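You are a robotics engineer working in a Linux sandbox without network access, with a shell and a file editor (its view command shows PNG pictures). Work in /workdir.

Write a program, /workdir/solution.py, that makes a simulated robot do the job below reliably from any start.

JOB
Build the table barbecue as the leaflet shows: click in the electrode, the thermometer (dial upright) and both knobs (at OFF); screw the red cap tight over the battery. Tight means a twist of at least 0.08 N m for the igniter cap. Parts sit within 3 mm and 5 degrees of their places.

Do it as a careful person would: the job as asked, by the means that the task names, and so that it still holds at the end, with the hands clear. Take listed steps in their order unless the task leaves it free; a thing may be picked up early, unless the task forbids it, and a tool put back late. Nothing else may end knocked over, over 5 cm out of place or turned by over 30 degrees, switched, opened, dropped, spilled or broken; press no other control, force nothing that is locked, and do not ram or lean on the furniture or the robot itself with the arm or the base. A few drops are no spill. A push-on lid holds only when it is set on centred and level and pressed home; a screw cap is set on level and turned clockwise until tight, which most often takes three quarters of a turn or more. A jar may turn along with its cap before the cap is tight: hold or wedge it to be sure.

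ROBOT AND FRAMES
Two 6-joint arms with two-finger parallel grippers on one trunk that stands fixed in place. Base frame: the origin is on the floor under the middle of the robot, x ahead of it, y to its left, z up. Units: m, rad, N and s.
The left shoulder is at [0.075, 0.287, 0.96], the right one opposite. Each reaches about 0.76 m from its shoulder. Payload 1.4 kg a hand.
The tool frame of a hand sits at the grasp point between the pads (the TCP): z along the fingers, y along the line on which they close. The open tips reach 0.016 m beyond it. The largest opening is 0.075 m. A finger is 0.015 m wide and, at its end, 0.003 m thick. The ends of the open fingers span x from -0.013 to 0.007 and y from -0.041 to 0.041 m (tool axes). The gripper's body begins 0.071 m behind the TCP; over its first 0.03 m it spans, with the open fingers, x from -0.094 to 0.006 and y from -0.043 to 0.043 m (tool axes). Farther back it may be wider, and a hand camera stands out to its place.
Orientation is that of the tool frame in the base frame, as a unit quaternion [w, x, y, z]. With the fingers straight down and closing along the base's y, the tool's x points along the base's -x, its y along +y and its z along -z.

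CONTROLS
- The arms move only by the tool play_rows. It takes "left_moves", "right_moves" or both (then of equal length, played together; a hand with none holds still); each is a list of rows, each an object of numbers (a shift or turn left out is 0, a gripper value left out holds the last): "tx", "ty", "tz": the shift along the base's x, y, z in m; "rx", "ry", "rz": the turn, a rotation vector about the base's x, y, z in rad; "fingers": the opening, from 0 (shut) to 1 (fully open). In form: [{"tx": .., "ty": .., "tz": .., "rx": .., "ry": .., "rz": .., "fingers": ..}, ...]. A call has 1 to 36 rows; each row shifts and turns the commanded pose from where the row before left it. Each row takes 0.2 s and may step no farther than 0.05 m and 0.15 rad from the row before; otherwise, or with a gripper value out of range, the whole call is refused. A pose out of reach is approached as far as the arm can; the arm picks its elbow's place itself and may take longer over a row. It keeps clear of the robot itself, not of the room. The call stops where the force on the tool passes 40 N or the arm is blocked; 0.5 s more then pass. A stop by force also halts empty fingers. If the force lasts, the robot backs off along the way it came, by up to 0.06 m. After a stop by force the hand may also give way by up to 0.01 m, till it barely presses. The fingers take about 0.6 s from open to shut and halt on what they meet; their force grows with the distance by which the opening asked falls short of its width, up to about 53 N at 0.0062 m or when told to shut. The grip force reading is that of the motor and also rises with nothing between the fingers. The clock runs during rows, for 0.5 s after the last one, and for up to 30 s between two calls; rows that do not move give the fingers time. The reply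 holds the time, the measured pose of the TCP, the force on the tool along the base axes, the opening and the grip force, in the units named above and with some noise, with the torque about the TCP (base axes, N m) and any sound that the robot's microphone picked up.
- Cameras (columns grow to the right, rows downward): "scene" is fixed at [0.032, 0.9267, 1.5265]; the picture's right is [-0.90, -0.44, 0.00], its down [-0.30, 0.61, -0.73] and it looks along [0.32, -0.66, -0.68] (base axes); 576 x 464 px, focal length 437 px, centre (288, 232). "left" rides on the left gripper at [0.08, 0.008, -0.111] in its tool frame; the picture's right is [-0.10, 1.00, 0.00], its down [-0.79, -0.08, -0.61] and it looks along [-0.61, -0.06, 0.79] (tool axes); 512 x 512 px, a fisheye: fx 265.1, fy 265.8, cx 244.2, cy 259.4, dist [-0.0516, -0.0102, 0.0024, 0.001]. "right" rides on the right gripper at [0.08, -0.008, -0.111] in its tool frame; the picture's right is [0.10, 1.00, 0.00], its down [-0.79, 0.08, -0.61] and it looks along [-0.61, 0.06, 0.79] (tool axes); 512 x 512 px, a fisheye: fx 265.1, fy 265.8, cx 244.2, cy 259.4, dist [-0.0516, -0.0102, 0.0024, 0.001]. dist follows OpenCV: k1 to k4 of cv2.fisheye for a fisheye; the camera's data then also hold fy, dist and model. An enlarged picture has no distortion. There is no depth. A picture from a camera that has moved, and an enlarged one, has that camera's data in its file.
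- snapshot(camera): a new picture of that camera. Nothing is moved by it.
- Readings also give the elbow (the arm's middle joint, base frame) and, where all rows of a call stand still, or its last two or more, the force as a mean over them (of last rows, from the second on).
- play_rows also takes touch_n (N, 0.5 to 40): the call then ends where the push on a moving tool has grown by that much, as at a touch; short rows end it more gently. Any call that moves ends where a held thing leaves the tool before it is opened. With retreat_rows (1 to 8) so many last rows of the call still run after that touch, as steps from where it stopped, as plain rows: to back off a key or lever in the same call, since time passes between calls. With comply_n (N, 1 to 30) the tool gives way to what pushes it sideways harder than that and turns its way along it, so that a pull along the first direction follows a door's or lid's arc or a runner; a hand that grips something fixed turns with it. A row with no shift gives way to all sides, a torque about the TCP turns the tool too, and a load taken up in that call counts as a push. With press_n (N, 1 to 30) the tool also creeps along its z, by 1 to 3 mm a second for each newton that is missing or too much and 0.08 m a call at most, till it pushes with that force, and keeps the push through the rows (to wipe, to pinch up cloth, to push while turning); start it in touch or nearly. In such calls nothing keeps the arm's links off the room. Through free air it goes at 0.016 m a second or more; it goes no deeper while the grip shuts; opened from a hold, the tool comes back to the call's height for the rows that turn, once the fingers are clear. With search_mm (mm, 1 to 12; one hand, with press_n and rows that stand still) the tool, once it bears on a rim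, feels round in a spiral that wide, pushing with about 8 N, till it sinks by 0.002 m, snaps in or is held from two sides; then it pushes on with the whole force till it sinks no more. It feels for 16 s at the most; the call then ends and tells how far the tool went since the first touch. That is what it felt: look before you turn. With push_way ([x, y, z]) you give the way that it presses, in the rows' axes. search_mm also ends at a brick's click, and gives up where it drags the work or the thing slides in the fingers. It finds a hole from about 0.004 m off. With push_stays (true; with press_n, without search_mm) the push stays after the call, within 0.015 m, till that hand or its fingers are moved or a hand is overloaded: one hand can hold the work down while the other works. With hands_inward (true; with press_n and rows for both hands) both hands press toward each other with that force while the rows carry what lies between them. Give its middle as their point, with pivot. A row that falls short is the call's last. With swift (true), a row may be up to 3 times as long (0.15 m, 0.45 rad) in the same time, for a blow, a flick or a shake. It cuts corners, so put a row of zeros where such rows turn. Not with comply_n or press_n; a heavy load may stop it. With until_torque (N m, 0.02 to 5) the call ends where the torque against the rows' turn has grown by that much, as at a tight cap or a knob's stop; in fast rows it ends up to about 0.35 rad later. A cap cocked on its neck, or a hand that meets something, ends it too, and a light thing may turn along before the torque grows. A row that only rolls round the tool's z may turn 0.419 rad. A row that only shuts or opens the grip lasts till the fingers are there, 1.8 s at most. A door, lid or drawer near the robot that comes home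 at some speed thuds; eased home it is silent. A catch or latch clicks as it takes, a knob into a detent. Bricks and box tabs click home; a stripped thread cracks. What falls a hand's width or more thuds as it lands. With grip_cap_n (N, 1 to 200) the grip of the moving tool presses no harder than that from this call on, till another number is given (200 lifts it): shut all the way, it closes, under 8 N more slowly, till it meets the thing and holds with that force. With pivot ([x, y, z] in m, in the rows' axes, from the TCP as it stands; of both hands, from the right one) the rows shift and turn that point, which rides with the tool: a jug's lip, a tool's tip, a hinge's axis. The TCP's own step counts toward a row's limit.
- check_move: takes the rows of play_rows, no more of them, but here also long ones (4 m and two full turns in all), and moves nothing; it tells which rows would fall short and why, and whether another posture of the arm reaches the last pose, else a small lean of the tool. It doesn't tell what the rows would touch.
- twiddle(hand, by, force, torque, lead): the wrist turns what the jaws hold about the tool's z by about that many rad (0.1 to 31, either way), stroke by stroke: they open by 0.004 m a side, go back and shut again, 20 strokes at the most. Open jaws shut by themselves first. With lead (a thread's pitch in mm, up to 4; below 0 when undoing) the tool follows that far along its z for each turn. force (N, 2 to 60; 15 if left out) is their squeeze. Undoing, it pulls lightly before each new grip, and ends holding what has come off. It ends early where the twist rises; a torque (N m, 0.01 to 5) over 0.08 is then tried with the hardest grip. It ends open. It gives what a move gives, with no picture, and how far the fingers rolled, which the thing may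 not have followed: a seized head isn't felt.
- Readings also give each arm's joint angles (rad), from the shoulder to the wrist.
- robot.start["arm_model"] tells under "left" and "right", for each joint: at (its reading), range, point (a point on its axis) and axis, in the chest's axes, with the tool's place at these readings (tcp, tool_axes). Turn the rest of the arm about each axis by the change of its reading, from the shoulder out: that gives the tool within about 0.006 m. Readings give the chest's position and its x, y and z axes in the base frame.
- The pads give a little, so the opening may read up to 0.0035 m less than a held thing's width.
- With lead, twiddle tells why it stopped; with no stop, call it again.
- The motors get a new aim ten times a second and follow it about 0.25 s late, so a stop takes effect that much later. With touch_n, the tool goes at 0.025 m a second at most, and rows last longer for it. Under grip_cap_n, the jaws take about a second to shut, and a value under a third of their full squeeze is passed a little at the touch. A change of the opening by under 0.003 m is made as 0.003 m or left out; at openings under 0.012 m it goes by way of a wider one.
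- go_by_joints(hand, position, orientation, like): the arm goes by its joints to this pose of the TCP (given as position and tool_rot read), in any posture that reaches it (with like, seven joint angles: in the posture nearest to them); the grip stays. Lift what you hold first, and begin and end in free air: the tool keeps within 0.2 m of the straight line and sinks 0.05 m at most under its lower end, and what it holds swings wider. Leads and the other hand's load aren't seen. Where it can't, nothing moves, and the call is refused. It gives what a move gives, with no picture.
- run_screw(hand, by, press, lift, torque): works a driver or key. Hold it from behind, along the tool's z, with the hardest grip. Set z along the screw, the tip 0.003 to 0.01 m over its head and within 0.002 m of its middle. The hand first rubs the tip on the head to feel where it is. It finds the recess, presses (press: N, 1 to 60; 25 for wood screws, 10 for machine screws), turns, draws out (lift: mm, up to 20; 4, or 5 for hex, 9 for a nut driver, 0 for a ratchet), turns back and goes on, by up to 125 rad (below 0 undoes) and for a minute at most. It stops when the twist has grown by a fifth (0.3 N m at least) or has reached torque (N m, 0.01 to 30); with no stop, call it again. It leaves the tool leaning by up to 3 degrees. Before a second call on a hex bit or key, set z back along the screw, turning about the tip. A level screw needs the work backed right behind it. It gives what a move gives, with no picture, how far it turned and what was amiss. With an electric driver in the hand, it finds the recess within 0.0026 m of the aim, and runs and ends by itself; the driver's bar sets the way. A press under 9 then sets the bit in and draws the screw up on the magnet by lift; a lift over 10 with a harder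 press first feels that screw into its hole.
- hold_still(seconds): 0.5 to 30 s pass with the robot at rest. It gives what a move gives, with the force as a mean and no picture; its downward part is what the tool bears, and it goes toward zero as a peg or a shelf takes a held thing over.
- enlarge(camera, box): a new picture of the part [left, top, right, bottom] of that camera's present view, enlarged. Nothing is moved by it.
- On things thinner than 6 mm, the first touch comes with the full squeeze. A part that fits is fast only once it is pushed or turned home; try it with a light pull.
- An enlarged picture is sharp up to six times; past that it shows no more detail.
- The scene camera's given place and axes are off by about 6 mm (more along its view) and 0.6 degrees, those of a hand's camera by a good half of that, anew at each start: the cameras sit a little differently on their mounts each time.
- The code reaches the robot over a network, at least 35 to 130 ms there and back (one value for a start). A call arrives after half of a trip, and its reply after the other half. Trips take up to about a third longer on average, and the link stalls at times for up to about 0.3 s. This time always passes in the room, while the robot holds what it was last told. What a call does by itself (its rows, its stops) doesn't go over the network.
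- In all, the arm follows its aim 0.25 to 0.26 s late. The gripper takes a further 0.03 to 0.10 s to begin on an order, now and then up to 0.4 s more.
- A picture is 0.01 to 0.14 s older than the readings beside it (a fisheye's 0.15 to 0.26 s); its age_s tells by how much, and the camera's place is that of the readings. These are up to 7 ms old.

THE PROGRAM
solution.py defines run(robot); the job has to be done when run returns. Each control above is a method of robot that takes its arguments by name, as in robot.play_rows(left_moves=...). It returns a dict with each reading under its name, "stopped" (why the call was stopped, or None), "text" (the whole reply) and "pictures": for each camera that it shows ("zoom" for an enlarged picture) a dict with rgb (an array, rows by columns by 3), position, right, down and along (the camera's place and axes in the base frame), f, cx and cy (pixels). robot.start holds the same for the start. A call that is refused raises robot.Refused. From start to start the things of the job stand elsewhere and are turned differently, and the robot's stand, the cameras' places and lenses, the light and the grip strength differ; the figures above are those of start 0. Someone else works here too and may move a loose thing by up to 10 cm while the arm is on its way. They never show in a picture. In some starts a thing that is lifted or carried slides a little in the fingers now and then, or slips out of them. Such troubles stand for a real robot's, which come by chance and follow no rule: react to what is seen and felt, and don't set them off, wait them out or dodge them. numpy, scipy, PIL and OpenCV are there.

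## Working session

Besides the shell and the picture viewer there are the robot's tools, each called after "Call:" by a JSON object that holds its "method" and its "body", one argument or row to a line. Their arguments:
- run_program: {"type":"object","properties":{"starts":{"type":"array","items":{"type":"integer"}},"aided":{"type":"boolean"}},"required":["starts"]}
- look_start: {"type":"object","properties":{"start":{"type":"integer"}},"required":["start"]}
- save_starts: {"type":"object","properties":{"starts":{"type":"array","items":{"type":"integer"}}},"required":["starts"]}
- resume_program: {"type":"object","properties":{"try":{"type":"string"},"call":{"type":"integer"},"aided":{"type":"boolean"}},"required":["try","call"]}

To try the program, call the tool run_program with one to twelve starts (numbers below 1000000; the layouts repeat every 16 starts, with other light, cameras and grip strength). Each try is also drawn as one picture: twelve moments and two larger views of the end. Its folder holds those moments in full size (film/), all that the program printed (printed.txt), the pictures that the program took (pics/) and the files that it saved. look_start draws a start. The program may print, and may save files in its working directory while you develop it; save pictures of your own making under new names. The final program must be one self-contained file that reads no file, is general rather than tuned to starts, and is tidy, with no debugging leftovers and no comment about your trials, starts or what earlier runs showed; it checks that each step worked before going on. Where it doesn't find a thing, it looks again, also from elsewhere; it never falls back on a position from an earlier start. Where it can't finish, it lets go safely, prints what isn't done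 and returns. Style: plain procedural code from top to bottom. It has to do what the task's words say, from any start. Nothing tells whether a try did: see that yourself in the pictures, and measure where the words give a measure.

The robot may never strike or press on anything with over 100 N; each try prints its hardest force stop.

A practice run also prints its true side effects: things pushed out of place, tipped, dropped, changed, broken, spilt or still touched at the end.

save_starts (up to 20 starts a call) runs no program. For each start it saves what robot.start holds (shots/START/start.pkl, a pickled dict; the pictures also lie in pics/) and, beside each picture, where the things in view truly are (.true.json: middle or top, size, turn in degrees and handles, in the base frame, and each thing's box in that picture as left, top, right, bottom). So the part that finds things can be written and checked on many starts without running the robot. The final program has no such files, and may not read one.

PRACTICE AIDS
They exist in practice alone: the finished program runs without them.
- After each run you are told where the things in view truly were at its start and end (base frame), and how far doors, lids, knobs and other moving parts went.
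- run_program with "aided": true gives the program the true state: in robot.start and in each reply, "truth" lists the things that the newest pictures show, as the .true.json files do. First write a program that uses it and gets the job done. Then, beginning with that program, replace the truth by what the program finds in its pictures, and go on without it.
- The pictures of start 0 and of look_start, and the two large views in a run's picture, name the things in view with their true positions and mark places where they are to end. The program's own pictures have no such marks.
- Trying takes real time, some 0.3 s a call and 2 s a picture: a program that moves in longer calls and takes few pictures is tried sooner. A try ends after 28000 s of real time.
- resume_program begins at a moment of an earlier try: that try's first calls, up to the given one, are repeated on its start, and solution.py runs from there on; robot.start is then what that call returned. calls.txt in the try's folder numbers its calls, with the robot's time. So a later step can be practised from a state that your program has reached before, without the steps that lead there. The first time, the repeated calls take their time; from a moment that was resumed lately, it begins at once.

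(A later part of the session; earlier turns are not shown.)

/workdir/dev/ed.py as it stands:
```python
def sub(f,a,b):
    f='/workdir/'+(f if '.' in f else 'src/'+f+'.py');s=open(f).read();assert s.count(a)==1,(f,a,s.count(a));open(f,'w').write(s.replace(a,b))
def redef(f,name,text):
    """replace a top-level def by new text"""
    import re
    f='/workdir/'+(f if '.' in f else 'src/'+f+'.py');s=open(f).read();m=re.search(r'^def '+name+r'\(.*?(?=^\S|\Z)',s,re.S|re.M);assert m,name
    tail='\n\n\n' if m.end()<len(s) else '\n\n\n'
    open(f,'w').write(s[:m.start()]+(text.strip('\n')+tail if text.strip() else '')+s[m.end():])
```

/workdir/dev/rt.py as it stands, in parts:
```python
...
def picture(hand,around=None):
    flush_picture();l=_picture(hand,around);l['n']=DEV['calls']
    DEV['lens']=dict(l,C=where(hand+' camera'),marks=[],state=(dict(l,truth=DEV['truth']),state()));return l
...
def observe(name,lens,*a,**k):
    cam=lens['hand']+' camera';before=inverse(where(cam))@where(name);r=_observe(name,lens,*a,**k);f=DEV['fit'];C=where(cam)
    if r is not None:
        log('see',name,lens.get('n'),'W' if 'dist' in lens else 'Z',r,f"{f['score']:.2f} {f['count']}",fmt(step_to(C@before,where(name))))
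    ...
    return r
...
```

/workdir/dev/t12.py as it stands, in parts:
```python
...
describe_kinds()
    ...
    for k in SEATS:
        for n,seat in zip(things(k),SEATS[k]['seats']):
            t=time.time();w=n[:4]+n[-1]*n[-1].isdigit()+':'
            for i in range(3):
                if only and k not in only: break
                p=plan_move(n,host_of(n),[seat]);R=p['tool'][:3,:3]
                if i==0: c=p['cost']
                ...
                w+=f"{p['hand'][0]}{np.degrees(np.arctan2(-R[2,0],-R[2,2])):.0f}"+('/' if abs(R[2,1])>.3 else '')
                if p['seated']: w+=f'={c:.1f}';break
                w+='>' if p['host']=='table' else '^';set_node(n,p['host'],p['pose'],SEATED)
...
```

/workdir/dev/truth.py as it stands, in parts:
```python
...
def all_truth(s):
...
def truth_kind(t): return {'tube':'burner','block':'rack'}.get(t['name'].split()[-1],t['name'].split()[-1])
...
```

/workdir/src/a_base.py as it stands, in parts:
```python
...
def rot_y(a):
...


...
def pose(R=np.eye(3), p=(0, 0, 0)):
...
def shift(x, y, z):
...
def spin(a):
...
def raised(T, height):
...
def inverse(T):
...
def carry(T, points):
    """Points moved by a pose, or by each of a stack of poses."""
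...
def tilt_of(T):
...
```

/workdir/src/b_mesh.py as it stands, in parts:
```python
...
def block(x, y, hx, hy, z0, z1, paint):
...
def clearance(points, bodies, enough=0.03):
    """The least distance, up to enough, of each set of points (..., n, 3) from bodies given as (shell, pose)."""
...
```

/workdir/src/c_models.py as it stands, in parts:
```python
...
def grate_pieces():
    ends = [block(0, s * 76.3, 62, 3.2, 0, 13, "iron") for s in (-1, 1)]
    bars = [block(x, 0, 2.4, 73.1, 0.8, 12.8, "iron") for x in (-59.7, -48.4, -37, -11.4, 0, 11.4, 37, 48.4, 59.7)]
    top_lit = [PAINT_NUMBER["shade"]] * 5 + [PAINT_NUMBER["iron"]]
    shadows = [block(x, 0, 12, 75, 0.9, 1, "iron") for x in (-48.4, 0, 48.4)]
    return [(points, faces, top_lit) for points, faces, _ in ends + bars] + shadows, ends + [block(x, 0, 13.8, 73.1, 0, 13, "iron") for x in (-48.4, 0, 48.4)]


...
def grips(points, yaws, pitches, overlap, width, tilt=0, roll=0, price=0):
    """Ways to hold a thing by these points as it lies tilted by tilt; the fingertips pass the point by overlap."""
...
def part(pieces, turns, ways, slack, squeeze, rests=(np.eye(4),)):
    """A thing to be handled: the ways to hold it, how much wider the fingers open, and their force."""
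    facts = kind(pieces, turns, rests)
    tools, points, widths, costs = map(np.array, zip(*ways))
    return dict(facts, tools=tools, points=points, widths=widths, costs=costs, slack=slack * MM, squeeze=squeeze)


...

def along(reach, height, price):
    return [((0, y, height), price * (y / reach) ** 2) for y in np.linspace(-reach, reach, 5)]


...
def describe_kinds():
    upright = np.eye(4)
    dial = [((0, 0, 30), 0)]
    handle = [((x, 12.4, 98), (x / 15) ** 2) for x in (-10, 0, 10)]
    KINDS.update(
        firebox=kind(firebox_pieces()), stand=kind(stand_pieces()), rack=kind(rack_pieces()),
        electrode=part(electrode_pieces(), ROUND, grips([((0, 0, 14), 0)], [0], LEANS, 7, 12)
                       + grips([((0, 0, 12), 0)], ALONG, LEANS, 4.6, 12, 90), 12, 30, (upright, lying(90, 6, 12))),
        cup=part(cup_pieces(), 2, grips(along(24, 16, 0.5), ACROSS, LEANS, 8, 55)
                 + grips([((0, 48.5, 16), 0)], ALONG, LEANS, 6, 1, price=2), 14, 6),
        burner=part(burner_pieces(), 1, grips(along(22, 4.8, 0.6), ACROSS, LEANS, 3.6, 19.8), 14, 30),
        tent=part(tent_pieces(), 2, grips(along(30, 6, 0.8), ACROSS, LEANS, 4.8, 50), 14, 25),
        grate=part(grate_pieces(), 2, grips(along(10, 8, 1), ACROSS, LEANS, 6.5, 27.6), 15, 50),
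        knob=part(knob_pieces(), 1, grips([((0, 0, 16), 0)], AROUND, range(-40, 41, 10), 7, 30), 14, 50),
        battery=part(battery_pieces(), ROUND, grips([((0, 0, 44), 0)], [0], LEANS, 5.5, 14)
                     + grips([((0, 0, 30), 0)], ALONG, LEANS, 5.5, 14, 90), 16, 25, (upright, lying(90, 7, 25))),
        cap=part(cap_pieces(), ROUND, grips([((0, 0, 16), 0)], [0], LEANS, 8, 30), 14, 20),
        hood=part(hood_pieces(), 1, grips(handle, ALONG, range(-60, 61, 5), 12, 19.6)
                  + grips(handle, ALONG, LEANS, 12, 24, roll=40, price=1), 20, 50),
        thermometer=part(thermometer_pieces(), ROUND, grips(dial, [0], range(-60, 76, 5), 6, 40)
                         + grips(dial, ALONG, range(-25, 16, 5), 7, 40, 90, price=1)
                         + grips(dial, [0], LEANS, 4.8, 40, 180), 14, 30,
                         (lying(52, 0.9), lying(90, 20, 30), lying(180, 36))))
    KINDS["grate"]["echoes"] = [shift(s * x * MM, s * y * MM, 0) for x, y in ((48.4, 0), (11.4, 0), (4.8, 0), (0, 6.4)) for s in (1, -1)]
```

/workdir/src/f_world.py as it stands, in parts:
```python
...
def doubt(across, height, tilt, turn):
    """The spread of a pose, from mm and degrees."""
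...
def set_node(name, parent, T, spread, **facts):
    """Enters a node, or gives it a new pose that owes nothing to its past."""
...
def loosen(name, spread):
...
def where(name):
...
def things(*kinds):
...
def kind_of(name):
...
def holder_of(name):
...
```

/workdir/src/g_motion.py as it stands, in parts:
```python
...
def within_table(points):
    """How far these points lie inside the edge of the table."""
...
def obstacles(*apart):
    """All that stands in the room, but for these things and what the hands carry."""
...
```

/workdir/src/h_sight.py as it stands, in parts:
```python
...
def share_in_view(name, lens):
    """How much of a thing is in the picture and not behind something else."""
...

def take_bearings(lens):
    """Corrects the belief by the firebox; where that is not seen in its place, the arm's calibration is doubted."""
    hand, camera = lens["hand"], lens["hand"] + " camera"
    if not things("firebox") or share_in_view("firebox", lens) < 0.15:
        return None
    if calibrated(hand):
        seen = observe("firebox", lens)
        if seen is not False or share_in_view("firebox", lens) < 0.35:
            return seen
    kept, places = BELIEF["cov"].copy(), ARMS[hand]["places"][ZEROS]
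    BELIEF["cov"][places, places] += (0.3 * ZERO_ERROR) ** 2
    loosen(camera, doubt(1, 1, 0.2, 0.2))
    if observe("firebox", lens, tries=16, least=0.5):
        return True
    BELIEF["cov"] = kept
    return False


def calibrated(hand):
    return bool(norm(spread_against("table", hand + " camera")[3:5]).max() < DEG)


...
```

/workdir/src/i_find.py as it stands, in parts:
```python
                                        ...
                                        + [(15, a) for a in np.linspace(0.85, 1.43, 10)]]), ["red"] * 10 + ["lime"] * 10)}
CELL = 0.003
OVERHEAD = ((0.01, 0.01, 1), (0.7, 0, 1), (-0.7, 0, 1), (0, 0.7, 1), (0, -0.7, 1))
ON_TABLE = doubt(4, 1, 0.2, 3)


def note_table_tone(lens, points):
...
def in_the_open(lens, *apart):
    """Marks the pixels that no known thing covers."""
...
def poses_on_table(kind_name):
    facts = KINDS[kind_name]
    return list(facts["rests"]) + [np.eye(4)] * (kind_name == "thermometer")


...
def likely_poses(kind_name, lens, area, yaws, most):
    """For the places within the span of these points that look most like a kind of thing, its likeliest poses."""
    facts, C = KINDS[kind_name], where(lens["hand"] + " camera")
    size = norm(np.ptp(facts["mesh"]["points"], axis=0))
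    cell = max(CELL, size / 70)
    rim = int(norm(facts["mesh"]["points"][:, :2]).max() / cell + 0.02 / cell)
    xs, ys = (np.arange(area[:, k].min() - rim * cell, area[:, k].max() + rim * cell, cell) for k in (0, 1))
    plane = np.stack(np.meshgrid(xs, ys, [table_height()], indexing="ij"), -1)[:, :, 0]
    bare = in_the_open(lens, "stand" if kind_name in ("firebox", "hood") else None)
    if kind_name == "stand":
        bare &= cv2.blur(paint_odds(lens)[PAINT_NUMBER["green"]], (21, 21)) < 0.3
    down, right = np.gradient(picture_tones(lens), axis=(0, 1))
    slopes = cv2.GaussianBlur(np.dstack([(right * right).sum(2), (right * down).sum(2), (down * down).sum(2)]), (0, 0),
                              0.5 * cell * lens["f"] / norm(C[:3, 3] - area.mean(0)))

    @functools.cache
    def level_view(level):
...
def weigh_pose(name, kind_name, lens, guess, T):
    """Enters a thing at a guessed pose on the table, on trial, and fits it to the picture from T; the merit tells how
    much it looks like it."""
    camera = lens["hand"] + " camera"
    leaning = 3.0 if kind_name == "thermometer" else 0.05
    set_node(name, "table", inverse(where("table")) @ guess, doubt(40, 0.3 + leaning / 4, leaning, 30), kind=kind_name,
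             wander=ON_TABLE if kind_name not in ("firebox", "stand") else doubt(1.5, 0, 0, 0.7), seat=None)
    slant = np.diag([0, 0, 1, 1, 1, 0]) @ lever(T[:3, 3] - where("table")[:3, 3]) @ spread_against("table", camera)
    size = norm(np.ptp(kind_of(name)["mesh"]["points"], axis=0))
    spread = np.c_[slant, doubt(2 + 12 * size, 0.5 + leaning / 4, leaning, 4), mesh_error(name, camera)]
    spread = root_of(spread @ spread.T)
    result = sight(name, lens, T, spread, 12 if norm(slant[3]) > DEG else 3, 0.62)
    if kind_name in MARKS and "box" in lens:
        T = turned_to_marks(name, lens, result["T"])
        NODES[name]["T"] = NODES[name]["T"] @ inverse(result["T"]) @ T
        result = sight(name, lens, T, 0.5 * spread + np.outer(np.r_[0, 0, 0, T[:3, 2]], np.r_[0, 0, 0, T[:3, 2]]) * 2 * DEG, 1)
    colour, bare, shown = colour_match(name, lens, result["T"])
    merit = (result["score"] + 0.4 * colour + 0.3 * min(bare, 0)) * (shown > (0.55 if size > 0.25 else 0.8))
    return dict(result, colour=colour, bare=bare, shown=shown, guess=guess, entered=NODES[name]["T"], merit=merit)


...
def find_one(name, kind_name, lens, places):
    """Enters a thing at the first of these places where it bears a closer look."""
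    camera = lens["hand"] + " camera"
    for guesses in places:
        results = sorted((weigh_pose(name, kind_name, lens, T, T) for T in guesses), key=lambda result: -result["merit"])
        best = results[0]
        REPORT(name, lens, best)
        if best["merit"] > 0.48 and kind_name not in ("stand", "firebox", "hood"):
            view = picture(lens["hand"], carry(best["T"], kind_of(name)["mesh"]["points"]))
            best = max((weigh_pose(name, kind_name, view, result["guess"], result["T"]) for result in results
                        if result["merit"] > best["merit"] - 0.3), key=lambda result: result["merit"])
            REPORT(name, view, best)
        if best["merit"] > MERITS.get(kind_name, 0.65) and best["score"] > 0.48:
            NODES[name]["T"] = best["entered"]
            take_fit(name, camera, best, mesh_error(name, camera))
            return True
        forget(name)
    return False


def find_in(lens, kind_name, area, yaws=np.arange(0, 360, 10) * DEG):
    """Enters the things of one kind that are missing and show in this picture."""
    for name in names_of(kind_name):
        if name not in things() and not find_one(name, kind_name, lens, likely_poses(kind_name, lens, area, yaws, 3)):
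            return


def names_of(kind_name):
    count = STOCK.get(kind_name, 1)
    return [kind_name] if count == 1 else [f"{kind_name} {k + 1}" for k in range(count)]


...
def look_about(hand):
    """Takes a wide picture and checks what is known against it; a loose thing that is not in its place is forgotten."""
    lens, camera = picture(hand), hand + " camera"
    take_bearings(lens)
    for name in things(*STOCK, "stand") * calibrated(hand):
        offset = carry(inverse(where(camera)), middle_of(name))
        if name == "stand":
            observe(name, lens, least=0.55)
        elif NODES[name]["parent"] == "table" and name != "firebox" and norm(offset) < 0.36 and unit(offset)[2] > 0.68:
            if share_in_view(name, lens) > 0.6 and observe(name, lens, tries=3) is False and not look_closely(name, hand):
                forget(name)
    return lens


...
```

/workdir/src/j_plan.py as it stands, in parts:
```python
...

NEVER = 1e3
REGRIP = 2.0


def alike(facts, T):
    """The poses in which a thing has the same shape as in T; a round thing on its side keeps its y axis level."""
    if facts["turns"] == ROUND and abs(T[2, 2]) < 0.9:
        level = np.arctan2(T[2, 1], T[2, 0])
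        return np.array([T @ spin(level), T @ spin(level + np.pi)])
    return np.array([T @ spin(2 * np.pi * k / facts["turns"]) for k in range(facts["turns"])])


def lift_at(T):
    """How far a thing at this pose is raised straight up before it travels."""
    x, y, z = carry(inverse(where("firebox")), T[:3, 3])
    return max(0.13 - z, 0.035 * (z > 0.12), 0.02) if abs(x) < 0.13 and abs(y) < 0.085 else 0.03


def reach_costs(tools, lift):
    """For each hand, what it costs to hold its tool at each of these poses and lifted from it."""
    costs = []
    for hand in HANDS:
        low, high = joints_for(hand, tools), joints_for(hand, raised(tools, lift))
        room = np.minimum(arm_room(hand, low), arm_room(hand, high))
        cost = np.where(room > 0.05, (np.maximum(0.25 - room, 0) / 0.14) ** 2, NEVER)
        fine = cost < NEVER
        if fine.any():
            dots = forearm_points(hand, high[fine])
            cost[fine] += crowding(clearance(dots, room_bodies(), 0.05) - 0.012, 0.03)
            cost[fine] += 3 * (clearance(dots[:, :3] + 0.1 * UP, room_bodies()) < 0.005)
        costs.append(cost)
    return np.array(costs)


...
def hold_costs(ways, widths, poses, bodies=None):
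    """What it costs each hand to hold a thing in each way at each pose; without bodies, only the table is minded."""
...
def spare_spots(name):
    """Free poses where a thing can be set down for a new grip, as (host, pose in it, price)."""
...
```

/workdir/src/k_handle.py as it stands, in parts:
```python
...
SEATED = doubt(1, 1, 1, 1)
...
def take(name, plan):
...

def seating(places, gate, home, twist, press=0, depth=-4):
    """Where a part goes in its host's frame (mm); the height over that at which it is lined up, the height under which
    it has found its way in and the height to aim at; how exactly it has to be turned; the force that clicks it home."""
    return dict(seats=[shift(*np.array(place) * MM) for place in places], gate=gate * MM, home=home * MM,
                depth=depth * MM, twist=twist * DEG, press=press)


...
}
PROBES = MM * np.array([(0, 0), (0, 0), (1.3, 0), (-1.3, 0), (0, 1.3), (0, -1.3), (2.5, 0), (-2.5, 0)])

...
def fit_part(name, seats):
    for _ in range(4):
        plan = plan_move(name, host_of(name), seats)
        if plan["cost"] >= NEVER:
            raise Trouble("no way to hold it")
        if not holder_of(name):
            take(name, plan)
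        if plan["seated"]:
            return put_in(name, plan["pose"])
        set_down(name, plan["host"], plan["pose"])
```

```bash
cd /workdir && cat > dev/t51.py <<'EOF'
exec(open('/workdir/dev/core.py').read());exec(open('/workdir/dev/truth.py').read())
for s in range(16):
    tr=all_truth(s)
    t=[t for t in tr if truth_kind(t)=='electrode'][0]
    print(s,t['centre'],t['foot_top_z'],t['yaw'],t.get('tilt'))
EOF
python dev/t51.py; W=200 ./lg 039_start21 | grep -E "thermo|rack" | head -40
```

```text
0 [0.283, -0.042, 0.746] [0.74, 0.752] 0.0 90
1 [0.49, 0.082, 0.746] [0.74, 0.752] 27.0 90
2 [0.472, 0.079, 0.746] [0.74, 0.752] 39.0 90
3 [0.498, 0.028, 0.746] [0.74, 0.752] -156.0 90
4 [0.388, -0.037, 0.746] [0.74, 0.752] -65.0 90
5 [0.442, -0.155, 0.746] [0.74, 0.752] -27.0 90
6 [0.298, -0.041, 0.755] [0.74, 0.769] -88.0 0
7 [0.385, -0.082, 0.746] [0.74, 0.752] -178.0 90
8 [0.47, -0.047, 0.755] [0.74, 0.769] -107.0 0
9 [0.252, -0.129, 0.746] [0.74, 0.752] -166.0 90
10 [0.417, -0.002, 0.746] [0.74, 0.752] -117.0 90
11 [0.346, -0.084, 0.746] [0.74, 0.752] 148.0 90
12 [0.353, -0.019, 0.746] [0.74, 0.752] -79.0 90
13 [0.43, -0.123, 0.746] [0.74, 0.752] -59.0 90
14 [0.455, 0.023, 0.746] [0.74, 0.752] -8.0 90
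15 [0.3, -0.053, 0.746] [0.74, 0.752] 179.0 90
 8 9 cand rack 7 W m 0.70 s 0.68 c 0.05 b 0.34 v 1.00 err nan nan
 9 9 cand rack 9 Z m 0.74 s 0.65 c 0.22 b 0.41 v 1.00 err nan nan
 11 9 cand thermometer 7 W m 0.41 s 0.42 c -0.04 b 0.59 v 1.00 err 178 48
 11 9 cand thermometer 7 W m 0.54 s 0.74 c 0.12 b -0.81 v 1.00 err 401 101
 12 9 cand thermometer 12 Z m 0.46 s 0.56 c 0.24 b -0.66 v 1.00 err 405 101
 12 9 cand thermometer 7 W m 0.48 s 0.50 c -0.06 b 0.69 v 1.00 err 106 47
 19 35 cand thermometer 18 W m 0.37 s 0.60 c 0.11 b -0.92 v 1.00 err 337 89
 19 35 cand thermometer 18 W m 0.00 s 0.34 c 0.14 b -0.32 v 0.56 err 163 93
 19 35 cand thermometer 18 W m 0.50 s 0.56 c 0.29 b -0.60 v 0.99 err 213 92
 20 35 cand thermometer 20 Z m 0.31 s 0.46 c -0.04 b -0.46 v 0.96 err 188 90
 22 46 cand thermometer 22 W m 0.48 s 0.50 c -0.03 b -0.03 v 0.92 err 127 60
 22 46 cand thermometer 22 W m 0.30 s 0.41 c -0.16 b -0.13 v 0.93 err 309 86
 22 46 cand thermometer 22 W m 0.63 s 0.57 c 0.13 b 0.10 v 1.00 err 325 91
 23 46 cand thermometer 23 Z m 0.57 s 0.56 c 0.20 b -0.21 v 1.00 err 323 91
 28 56 cand thermometer 26 W m 0.38 s 0.37 c 0.04 b 0.34 v 1.00 err 462 53
 28 56 cand thermometer 26 W m 0.47 s 0.46 c 0.04 b 0.03 v 1.00 err 651 86
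 28 56 cand thermometer 26 W m 0.48 s 0.48 c -0.01 b -0.00 v 1.00 err 678 52
 29 56 cand thermometer 29 Z m 0.19 s 0.23 c -0.05 b -0.07 v 1.00 err 677 47
 31 73 cand thermometer 31 W m 0.33 s 0.44 c -0.11 b -0.22 v 1.00 err 516 59
 31 73 cand thermometer 31 W m 0.37 s 0.36 c 0.35 b -0.44 v 1.00 err 724 38
 31 73 cand thermometer 31 W m 0.34 s 0.27 c 0.33 b -0.18 v 1.00 err 847 57
 38 91 cand thermometer 35 W m 0.28 s 0.35 c -0.16 b 0.29 v 1.00 err 177 84
 38 91 cand thermometer 35 W m 0.28 s 0.49 c -0.08 b -0.59 v 1.00 err 624 85
 38 91 cand thermometer 35 W m 0.29 s 0.35 c -0.16 b -0.01 v 1.00 err 211 88
 40 108 see rack 40 W True 0.72 224 0.3 2.8 -0.7 |0.0 -0.1 -0.1
 41 108 cand thermometer 40 W m 0.39 s 0.44 c -0.06 b -0.06 v 1.00 err 176 85
 41 108 cand thermometer 40 W m 0.27 s 0.38 c -0.28 b 0.11 v 1.00 err 160 95
 41 108 cand thermometer 40 W m 0.45 s 0.45 c 0.01 b 0.69 v 1.00 err 46 88
 44 115 cand thermometer 44 W m 0.55 s 0.58 c -0.06 b 0.66 v 0.98 err 44 91
 45 115 cand thermometer 45 Z m 0.25 s 0.32 c -0.17 b 0.31 v 1.00 err 43 91
 45 115 cand thermometer 44 W m 0.32 s 0.35 c 0.07 b -0.19 v 1.00 err 372 89
 45 115 cand thermometer 44 W m 0.34 s 0.32 c 0.12 b -0.09 v 1.00 err 368 90
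 47 121 see rack 47 W True 0.74 211 0.6 2.2 -0.4 |0.0 -0.0 -0.1
 47 121 cand thermometer 47 W m 0.33 s 0.47 c 0.03 b -0.51 v 1.00 err 181 84
 47 121 cand thermometer 47 W m 0.47 s 0.59 c 0.10 b -0.52 v 1.00 err 230 106
 47 121 cand thermometer 47 W m 0.61 s 0.58 c 0.34 b -0.33 v 1.00 err 273 99
 48 121 cand thermometer 48 Z m 0.29 s 0.31 c 0.34 b -0.54 v 1.00 err 277 100
 50 128 cand thermometer 50 W m 0.36 s 0.30 c 0.33 b -0.22 v 1.00 err 391 56
 50 128 cand thermometer 50 W m 0.31 s 0.28 c 0.11 b -0.06 v 1.00 err 367 94
 50 128 cand thermometer 50 W m -0.00 s 0.00 c -1.00 b -1.00 v 0.00 err 20 90
```

```bash
cd /workdir && git log --oneline 2>/dev/null | head -3; cp -r src /tmp/src_bak_2100; W=170 ./lg 027_start12 | grep -n "TAKE therm" ; W=170 ./lg 027_start12 | awk '/TAKE therm/{p=1} p' | grep -vE "^ ?[0-9]+ [0-9]+ (>|\. play)" | cut -c1-150 | tail -42; ls runs/027_start12/st | sort -n | tr '\n' ' '
```

```text
444: 228 278 TAKE thermometer left cost 0.4
 252 312 see thermometer 252 W True 0.62 313 -0.2 -0.4 -0.2 |0.0 0.1 -0.1
 253 312 see hood 253 Z False 0.29 134 0.0 0.0 -0.0 |0.0 0.0 0.0
 253 312 see thermometer 253 Z True 0.56 336 0.1 0.0 0.1 |-0.1 -0.0 -0.0
 253 312 SEAT thermometer believed -0.5 1.5 39.3 |0.2 -0.3 0.2 true [0.9 0.2 40.] tilt 1 yaw 2
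 254 314 LOOK_AT_SEAT 
 255 314 see hood 255 W False 0.43 177 -0.0 0.0 0.0 |-0.0 0.0 0.0
 255 314 see thermometer 255 W True 0.62 316 -0.1 -0.0 -0.1 |0.0 0.1 -0.0
 256 314 see hood 256 Z False 0.38 112 0.0 -0.0 0.0 |-0.0 -0.0 0.0
 256 314 see thermometer 256 Z True 0.56 336 -0.0 0.0 0.1 |-0.1 0.0 -0.1
 256 314 SEAT thermometer believed 0.7 -0.3 27.5 |-0.1 -0.3 -0.2 true [1.1 -1.8 29.] tilt 1 yaw 2
 259 317 home 1.2 -> 0.4 0.3 0.1 -0.4 |0.1 -0.2 -0.3
 259 317 LOOK_AT_SEAT 
 260 317 see hood 260 W False 0.42 180 0.0 0.0 0.0 |0.0 0.0 0.0
 260 317 see thermometer 260 W True 0.60 314 -0.1 -0.0 -0.0 |0.0 0.1 -0.0
 261 317 see hood 261 Z False 0.38 103 0.0 -0.0 0.0 |-0.0 -0.0 -0.0
 261 317 see thermometer 261 Z True 0.55 336 -0.0 0.0 0.1 |-0.1 0.0 -0.1
 261 317 SEAT thermometer believed -1.4 1.2 26.0 |0.2 0.2 -0.3 true [-0.1 0.1 27.] tilt 1 yaw 1
 267 323 home 1.5 -> 0.9 -0.6 0.5 -0.4 |0.2 0.0 0.3
 267 323 LOOK_AT_SEAT 
 268 323 see hood 268 W False 0.40 153 -0.0 0.0 0.0 |-0.0 0.0 -0.0
 268 323 see thermometer 268 W True 0.60 313 -0.0 -0.0 -0.0 |0.0 0.0 -0.0
 269 323 see hood 269 Z False 0.30 104 0.0 0.0 0.0 |0.0 0.0 0.0
 269 323 see thermometer 269 Z True 0.56 336 0.0 0.0 0.0 |-0.0 -0.0 -0.0
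 269 323 SEAT thermometer believed -2.0 0.3 25.6 |0.0 0.3 0.4 true [1. -0.8 27.] tilt 1 yaw 2
 271 326 home 1.9 -> 0.4 -0.4 -0.2 -0.2 |0.2 0.0 0.1
 275 332 LOOK_AT_SEAT 
 276 332 see hood 276 W False 0.39 169 0.0 -0.0 0.0 |0.0 -0.0 -0.0
 276 332 see thermometer 276 W True 0.62 280 0.0 -0.0 -0.1 |0.1 -0.0 -0.0
 277 332 see hood 277 Z False 0.40 128 0.0 0.0 -0.0 |0.0 -0.0 0.0
 277 332 see thermometer 277 Z True 0.63 299 -0.0 0.1 0.0 |0.1 0.0 0.1
 277 332 SEAT thermometer believed -1.9 -1.5 15.1 |-0.6 0.6 0.3 true [0.1 -1.9 16.] tilt 1 yaw 2
 278 336 LOOK_AT_SEAT 
 279 336 see hood 279 W False 0.40 177 0.0 -0.0 0.0 |0.0 -0.0 -0.0
 279 336 see thermometer 279 W True 0.54 268 -1.3 1.0 2.1 |0.8 1.8 -0.1
 280 336 see thermometer 280 Z True 0.56 287 0.0 0.5 0.3 |0.2 -0.2 0.1
 280 336 SEAT thermometer believed -1.4 -2.7 -2.4 |-1.6 0.5 0.4 true [0.3 -1.7 1.] tilt 0 yaw 2
 280 336 LET_GO thermometer
 284 342 see firebox 284 W False 0.42 148 0.0 0.0 0.0 |0.0 -0.0 0.0
 284 342 see thermometer 284 W True 0.53 305 1.0 -0.1 2.4 |0.2 -0.3 -1.1
 285 342 see thermometer 285 Z True 0.61 317 -0.1 0.2 0.1 |-0.5 0.0 1.0
 285 342 SEAT thermometer believed -1.6 -2.4 -0.5 |-1.4 0.2 0.3 true [0.3 -1.7 1.] tilt 0 yaw 2
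 285 342 SAVE put thermometer real 213
20.pkl 40.pkl 82.pkl 100.pkl 132.pkl 149.pkl 188.pkl 205.pkl 228.pkl 248.pkl 285.pkl 
```

```bash
cd /workdir && cat > /tmp/e1.py <<'EOF'
exec(open('/workdir/dev/ed.py').read())
# models
sub('c_models','''def along(reach, height, price):
    return [((0, y, height), price * (y / reach) ** 2) for y in np.linspace(-reach, reach, 5)]''','''def along(reach, height, price, count=5):
    return [((0, y, height), price * (y / reach) ** 2) for y in np.linspace(-reach, reach, count)]''')
sub('c_models','grips(along(24, 16, 0.5), ACROSS, LEANS, 8, 55)','grips(along(24, 16, 0.5), [90], LEANS, 8, 55)')
sub('c_models','grips(along(30, 6, 0.8), ACROSS, LEANS, 4.8, 50)','grips(along(60, 6, 3.2, 9), [90], LEANS, 4.8, 50)')
sub('c_models','''grips(along(10, 8, 1), ACROSS, LEANS, 6.5, 27.6), 15, 50),''','''grips(along(10, 8, 1) + [((x, 0, 8), 3) for x in (-48.4, 48.4)], [90], LEANS, 6.5, 27.6),
                   15, 50),''')
sub('c_models','''    return [(points, faces, top_lit) for points, faces, _ in ends + bars] + shadows, ends + [block(x, 0, 13.8, 73.1, 0, 13, "iron") for x in (-48.4, 0, 48.4)]''',
'''    groups = [block(x, 0, 13.8, 73.1, 0, 13, "iron") for x in (-48.4, 0, 48.4)]
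    return [(points, faces, top_lit) for points, faces, _ in ends + bars] + shadows, ends + groups''')
sub('c_models','''slack=slack * MM, squeeze=squeeze)''','''slack=slack * MM, squeeze=squeeze,
                shunned=np.zeros((2, len(costs))))''')
sub('c_models','''    KINDS["grate"]["echoes"] = [shift(s * x * MM, s * y * MM, 0) for x, y in ((48.4, 0), (11.4, 0), (4.8, 0), (0, 6.4)) for s in (1, -1)]''',
'''    KINDS["grate"]["echoes"] = [shift(s * x, s * y, 0) for x, y in MM * np.array([(48.4, 0), (11.4, 0), (4.8, 0), (0, 6.4)])
                                for s in (1, -1)]''')

# sight
redef('h_sight','take_bearings','''
def take_bearings(lens):
    """Corrects the belief by the firebox; where that is not seen in its place, the arm's calibration is doubted.

    Tells whether it was there, or None if too little of it shows."""
    hand, camera = lens["hand"], lens["hand"] + " camera"
    share = share_in_view("firebox", lens) if things("firebox") else 0
    if share < 0.15:
        return None
    if calibrated(hand):
        seen = observe("firebox", lens)
        if seen or share < 0.35:
            return seen or None
    kept, places = BELIEF["cov"].copy(), ARMS[hand]["places"][ZEROS]
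    BELIEF["cov"][places, places] += (0.3 * ZERO_ERROR) ** 2
    loosen(camera, doubt(1, 1, 0.2, 0.2))
    if observe("firebox", lens, tries=16, least=0.5):
        return True
    BELIEF["cov"] = kept
    return False if share > 0.35 else None
''')

# find
sub('i_find','''    facts = KINDS[kind_name]
    return list(facts["rests"]) + [np.eye(4)] * (kind_name == "thermometer")''','''    """The thermometer may also stand on its stem, on the table or in the rack."""
    return list(KINDS[kind_name]["rests"]) + [np.eye(4), shift(0, 0, IN_RACK)] * (kind_name == "thermometer")''')
sub('i_find','CELL = 0.003\n','CELL = 0.003\nIN_RACK = 0.006\n')
sub('i_find','''    bare = in_the_open(lens, "stand" if kind_name in ("firebox", "hood") else None)''','''    bare = in_the_open(lens, {"firebox": "stand", "hood": "stand", "thermometer": "rack"}.get(kind_name))''')
sub('i_find','''    set_node(name, "table", inverse(where("table")) @ guess, doubt(40, 0.3 + leaning / 4, leaning, 30), kind=kind_name,
             wander=ON_TABLE if kind_name not in ("firebox", "stand") else doubt(1.5, 0, 0, 0.7), seat=None)''',
'''    set_node(name, "table", inverse(where("table")) @ guess, doubt(40, 0.3 + leaning / 4, leaning, 30), kind=kind_name,
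             wander=WANDERS.get(kind_name, ON_TABLE), seat=None)''')
sub('i_find','ON_TABLE = doubt(4, 1, 0.2, 3)\n','ON_TABLE = doubt(4, 1, 0.2, 3)\nWANDERS = {"firebox": doubt(1.5, 0, 0, 0.7), "stand": doubt(1.5, 0, 0, 0.7), "thermometer": doubt(4, 2, 3, 3)}\n')
sub('i_find','''(shown > (0.55 if size > 0.25 else 0.8))''','''(shown > np.interp(size, (0.15, 0.25), (0.8, 0.55)))''')
sub('i_find','''and best["score"] > 0.48:''','''and best["score"] > np.interp(best["colour"], (0.3, 0.5), (0.48, 0.4)):''')
redef('i_find','find_in','''
def find_in(lens, kind_name, area, yaws=np.arange(0, 360, 10) * DEG):
    """Enters the things of one kind that are missing and show in this picture."""
    for name in names_of(kind_name):
        if name not in things():
            places = likely_poses(kind_name, lens, area, yaws, 3)
            if kind_name == "thermometer" and things("rack") and share_in_view("rack", lens) > 0.3:
                places.insert(0, [where("rack") @ shift(0, y, IN_RACK) for y in (-0.03, 0.03)])
            if not find_one(name, kind_name, lens, places):
                return
''')

# plan
s=open('/workdir/src/k_handle.py').read()
a=s.index('def seating(');b=s.index('PROBES =')
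open('/workdir/src/k_handle.py','w').write(s[:a]+s[b:])
redef('k_handle','host_of','')
sub('j_plan','''NEVER = 1e3
REGRIP = 2.0
''','''NEVER = 1e3
REGRIP = 2.0


def seating(places, gate, home, twist, press=0, drop=0, rolls=()):
    """Where a part goes in its host's frame (mm); the height over that at which it is lined up and the height under
    which it has found its way in; how exactly it has to be turned; the force that clicks it home; how far it falls when
    it is let go, and by how much it may be rolled then."""
    return dict(seats=[shift(*np.array(place) * MM) for place in places], gate=gate * MM, home=home * MM,
                twist=twist * DEG, press=press, drop=drop * MM, rolls=np.array(rolls) * DEG)


SEATS = {
    "electrode": seating([(-52, 0, 39.3)], 13.5, 5.5, 3, press=20),
    "cup": seating([(0, 1.1, 29.5)], 12, 4, 0.7),
    "burner": seating([(80, 0, 41), (-80, 0, 41)], 14, 4, 0.5, rolls=(-10, -7, 7, 10)),
    "tent": seating([(0, 0, 72), (80, 0, 72), (-80, 0, 72)], 29, 4, 0.5, rolls=(-10, -7, 7, 10)),
    "grate": seating([(-63, 0, 97.5), (63, 0, 97.5)], 24, 4, 0.4),
    "knob": seating([(-80, -122, 95.5), (80, -122, 95.5)], 17.5, 7, 0.8, press=20),
    "battery": seating([(0, -122, 60)], 38.5, 22, 3, drop=5),
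    "cap": seating([(0, -122, 95)], 21, 8, 3),
    "hood": seating([(0, 0, 108)], 15, 4, 0.5),
    "thermometer": seating([(0, -38, 45)], 28, 20, 1, press=20),
}


def rule_of(name):
    return SEATS[NODES[name]["kind"]]


def host_of(name):
    return "hood" if name == "thermometer" else "firebox"
''')
redef('j_plan','plan_move','''
def seat_stop(name, seat, ways, widths, bodies):
    """The poses in which a part can be let go at its seat, and what it costs to hold it there in each way."""
    facts, rule, host = kind_of(name), rule_of(name), host_of(name)
    poses = alike(facts, raised(seat, rule["drop"]))
    costs = hold_costs(ways, widths, where(host) @ poses, bodies)
    for roll in rule["rolls"] if costs.min() > 2 * REGRIP else ():
        rolled = alike(facts, raised(seat @ pose(rot_y(roll)), facts["shell"]["high"][0] * abs(roll)))
        poses = np.vstack([poses, rolled])
        costs = np.dstack([costs, hold_costs(ways, widths, where(host) @ rolled, bodies) + (roll / 0.1) ** 2])
    if name == "cap":
        costs[:, tilt_of(ways) < np.pi - 4 * DEG] = NEVER
    return dict(host=host, poses=poses, costs=costs, price=0.0, exact=True)


def plan_move(name, seat, regrip=False):
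    """Chooses the hand, the way to hold the thing and where to take it: to its seat, or to a spot for a new grip."""
    facts, held, bodies = kind_of(name), holder_of(name), obstacles(name)
    ways, points, widths, own = facts["tools"], facts["points"], facts["widths"], facts["costs"] + facts["shunned"]
    if held:
        node = NODES[name]
        ways, points = np.vstack([ways, inverse(node["T"])[None]]), np.vstack([points, node["point"]])
        widths, own = np.r_[widths, node["width"]], np.c_[own, [NEVER, NEVER]]
        starts, first = where(name)[None], np.full((2, len(ways), 1), NEVER)
        first[HANDS.index(held), -1] = 0
    else:
        starts = alike(facts, where(name))
        first = hold_costs(ways, widths, starts, bodies) + own[..., None]
    stops = [seat_stop(name, seat, ways, widths, bodies)]
    if held and regrip:
        stops[0]["costs"][:, -1] += 10 * REGRIP

    def best_way():
        """The cheapest chain of grips: its cost, its first hand and way, and its stops."""
        at = np.array([stop["costs"].min(2).ravel() for stop in stops])
        onward = np.r_[0, np.full(len(stops) - 1, NEVER)]
        for _ in range(2 * (len(stops) > 1)):
            leaving = at + own.ravel() + (at + onward[:, None]).min(0)
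            onward[1:] = leaving.min(1)[1:] + [stop["price"] + REGRIP for stop in stops[1:]]
        total = at + onward[:, None] + first.min(2).ravel()
        stop, grip = np.unravel_index(total.argmin(), total.shape)
        chain = [stop]
        while chain[-1] and len(chain) < 3:
            chain.append((at + onward[:, None])[:, leaving[chain[-1]].argmin()].argmin())
        return total.min(), divmod(grip, len(ways)), [stops[k] for k in chain]

    cost, (side, way), chain = best_way()
    if cost > REGRIP + 1 and first.min() < NEVER and stops[0]["costs"].min() < NEVER:
        for host, T, price in spare_spots(name):
            poses = alike(facts, T)
            stops.append(dict(host=host, poses=poses, costs=hold_costs(ways, widths, where(host) @ poses), price=price,
                              exact=False))
        for _ in range(80):
            cost, (side, way), chain = best_way()
            if cost >= NEVER or all(stop["exact"] for stop in chain):
                break
            for stop in chain:
                if not stop["exact"]:
                    stop.update(exact=True, costs=hold_costs(ways, widths, where(stop["host"]) @ stop["poses"], bodies))
    turns, seated = inverse(where(name)) @ starts, chain[0] is stops[0]
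    ends = chain[0]["poses"][None] @ inverse(turns)[:, None]
    pairs = first[side, way][:, None] + chain[0]["costs"][side, way]
    if seated and name == "thermometer":
        pairs += 2 * np.arccos(np.clip(ends[..., 0, 0], -1, 1)) ** 0.5
    start, end = np.unravel_index(pairs.argmin(), pairs.shape)
    return dict(hand=HANDS[side], tool=turns[start] @ ways[way], point=carry(turns[start], points[way]), width=widths[way],
                way=way, cost=cost, cramped=first.min(), host=chain[0]["host"], pose=ends[start, end], seated=seated)


def plan_push(name):
    """How the shut fingers, leaning over a thing, can slide it sideways to where it is easier to take."""
    facts, bodies, best = kind_of(name), obstacles(name), dict(cost=NEVER)
    beside = [((-facts["shell"]["high"][0] / MM - 11, 0, 6), 0)]
    ways, _, widths, own = map(np.array, zip(*[way for lean in (15, 25) for way in grips(beside, ACROSS, LEANS, 4, -7, -lean)]))
    for side, far in itertools.product((0, np.pi), (0.015, 0.025)):
        start = where(name) @ spin(side)
        end, turn = start @ shift(far + 0.006, 0, 0), spin(side)
        after = end @ shift(-0.006, 0, 0) @ turn
        dots = carry(after, facts["shell"]["dots"])
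        if clearance(dots, bodies) > 0.004 and within_table(dots).min() > 0:
            costs = (hold_costs(ways, widths, start[None], bodies + [(facts["shell"], where(name))])
                     + hold_costs(ways, widths, end[None], bodies))[..., 0] / 2 + own
            cost = 0.2 * costs.min() + 20 * far + (hold_costs(facts["tools"], facts["widths"], alike(facts, after), bodies)
                                                   + facts["costs"][:, None]).min()
            if costs.min() < NEVER / 2 and cost < best["cost"]:
                hand, way = np.unravel_index(costs.argmin(), costs.shape)
                best = dict(cost=cost, hand=HANDS[hand], tools=[turn @ shift(x, 0, 0) @ ways[way] for x in (0, far + 0.006)],
                            move=turn @ shift(far, 0, 0) @ turn)
    return best
''')
sub('dev/t12.py','p=plan_move(n,host_of(n),[seat]);R=','''p=plan_move(n,seat)
                if p['cramped']>3.5:
                    u=plan_push(n)
                    if u['cost']<p['cramped']-1.5: w+=f"push{u['hand'][0]}{u['cost']:.1f},";set_node(n,'table',NODES[n]['T']@u['move'],SEATED);p=plan_move(n,seat)
                R=''')
sub('dev/t12.py',"if p['seated']: w+=f'={c:.1f}';break","if p['seated']: w+=f'={c:.1f}'+(f\"roll{tilt_of(p['pose'])/DEG:.0f}\" if tilt_of(p['pose'])>.01 else '');break")
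sub('dev/t12.py',"""        for n,seat in zip(things(k),SEATS[k]['seats']):
""","""        for seat in SEATS[k]['seats']:
            c=[n for n in things(k) if NODES[n]['parent']=='table'];n=c[0] if len(c)==1 or (only and k not in only) else min(c,key=lambda n:plan_move(n,seat)['cost'])
""")
EOF
python /tmp/e1.py && (python dev/t12.py 2 3 4 0 tent burner grate battery > /tmp/p1.txt 2>&1 &) ; python dev/t12.py 5 10 11 14 tent burner grate battery > /tmp/p2.txt 2>&1; sleep 8; cat /tmp/p1.txt /tmp/p2.txt
```

```text
2 burn1:r20>l10=3.9 burn2:r35>l10=3.9 tent2:l35=0.6 tent1:l35>l15=6.5 tent3:r50>l15=13.4 grat1:l15=0.1 grat2:l15=0.1 batt:l30=0.4
3 burn1:r5>l25=4.2 burn2:r40>l10=4.5 tent3:r30>l20=2.8 tent2:r35>l20=5.3 tent1:pushr1.3,l45>l15=5.1 grat1:l20=0.2 grat2:l25=0.2 batt:l-0=0.0
4 burn1:r15>l25=4.9roll7 burn2:r30>l5=3.4 tent1:l30=1.2 tent3:r25>l-5=5.0roll7 tent2:r40>l5=4.6 grat1:l-0=0.0 grat2:XXX batt:l-5=0.0
0 burn1:r10>l10=3.3 burn2:r15>l5=3.2 tent2:l40=0.8 tent3:r15>l15=4.1 tent1:l20=5.0 grat1:l10=0.0 grat2:l10=0.1 batt:r50=1.9
5 burn1:r30=2.4 burn2:r30>l5=4.0 tent3:r10>l20=2.5 tent2:r20=4.8 tent1:pushr0.6,r15>l15=4.4 grat1:l15=0.1 grat2:l30=0.4 batt:r20=0.3
10 burn2:r10>l10=3.3 burn1:r10>l5=3.1 tent2:l40=0.8 tent3:r15>l15=4.1 tent1:pushr0.8,l20=2.7 grat1:l5=0.0 grat2:l15=0.1 batt:l-10=0.1
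11 burn1:r10>l5=2.9 burn2:r10>l5=3.1 tent2:l40=1.1 tent3:r15>l10=4.0 tent1:pushr1.1,l20=3.6 grat1:l5=0.0 grat2:l5=0.0 batt:r40=0.7
14 burn1:r10>l5=2.9 burn2:r15>l30=5.8 tent2:l30=0.5 tent1:l15=3.7 tent3:r25>l-0=6.2 grat2:l-10=0.1 grat1:l-0=0.0 batt:l30=0.4
```

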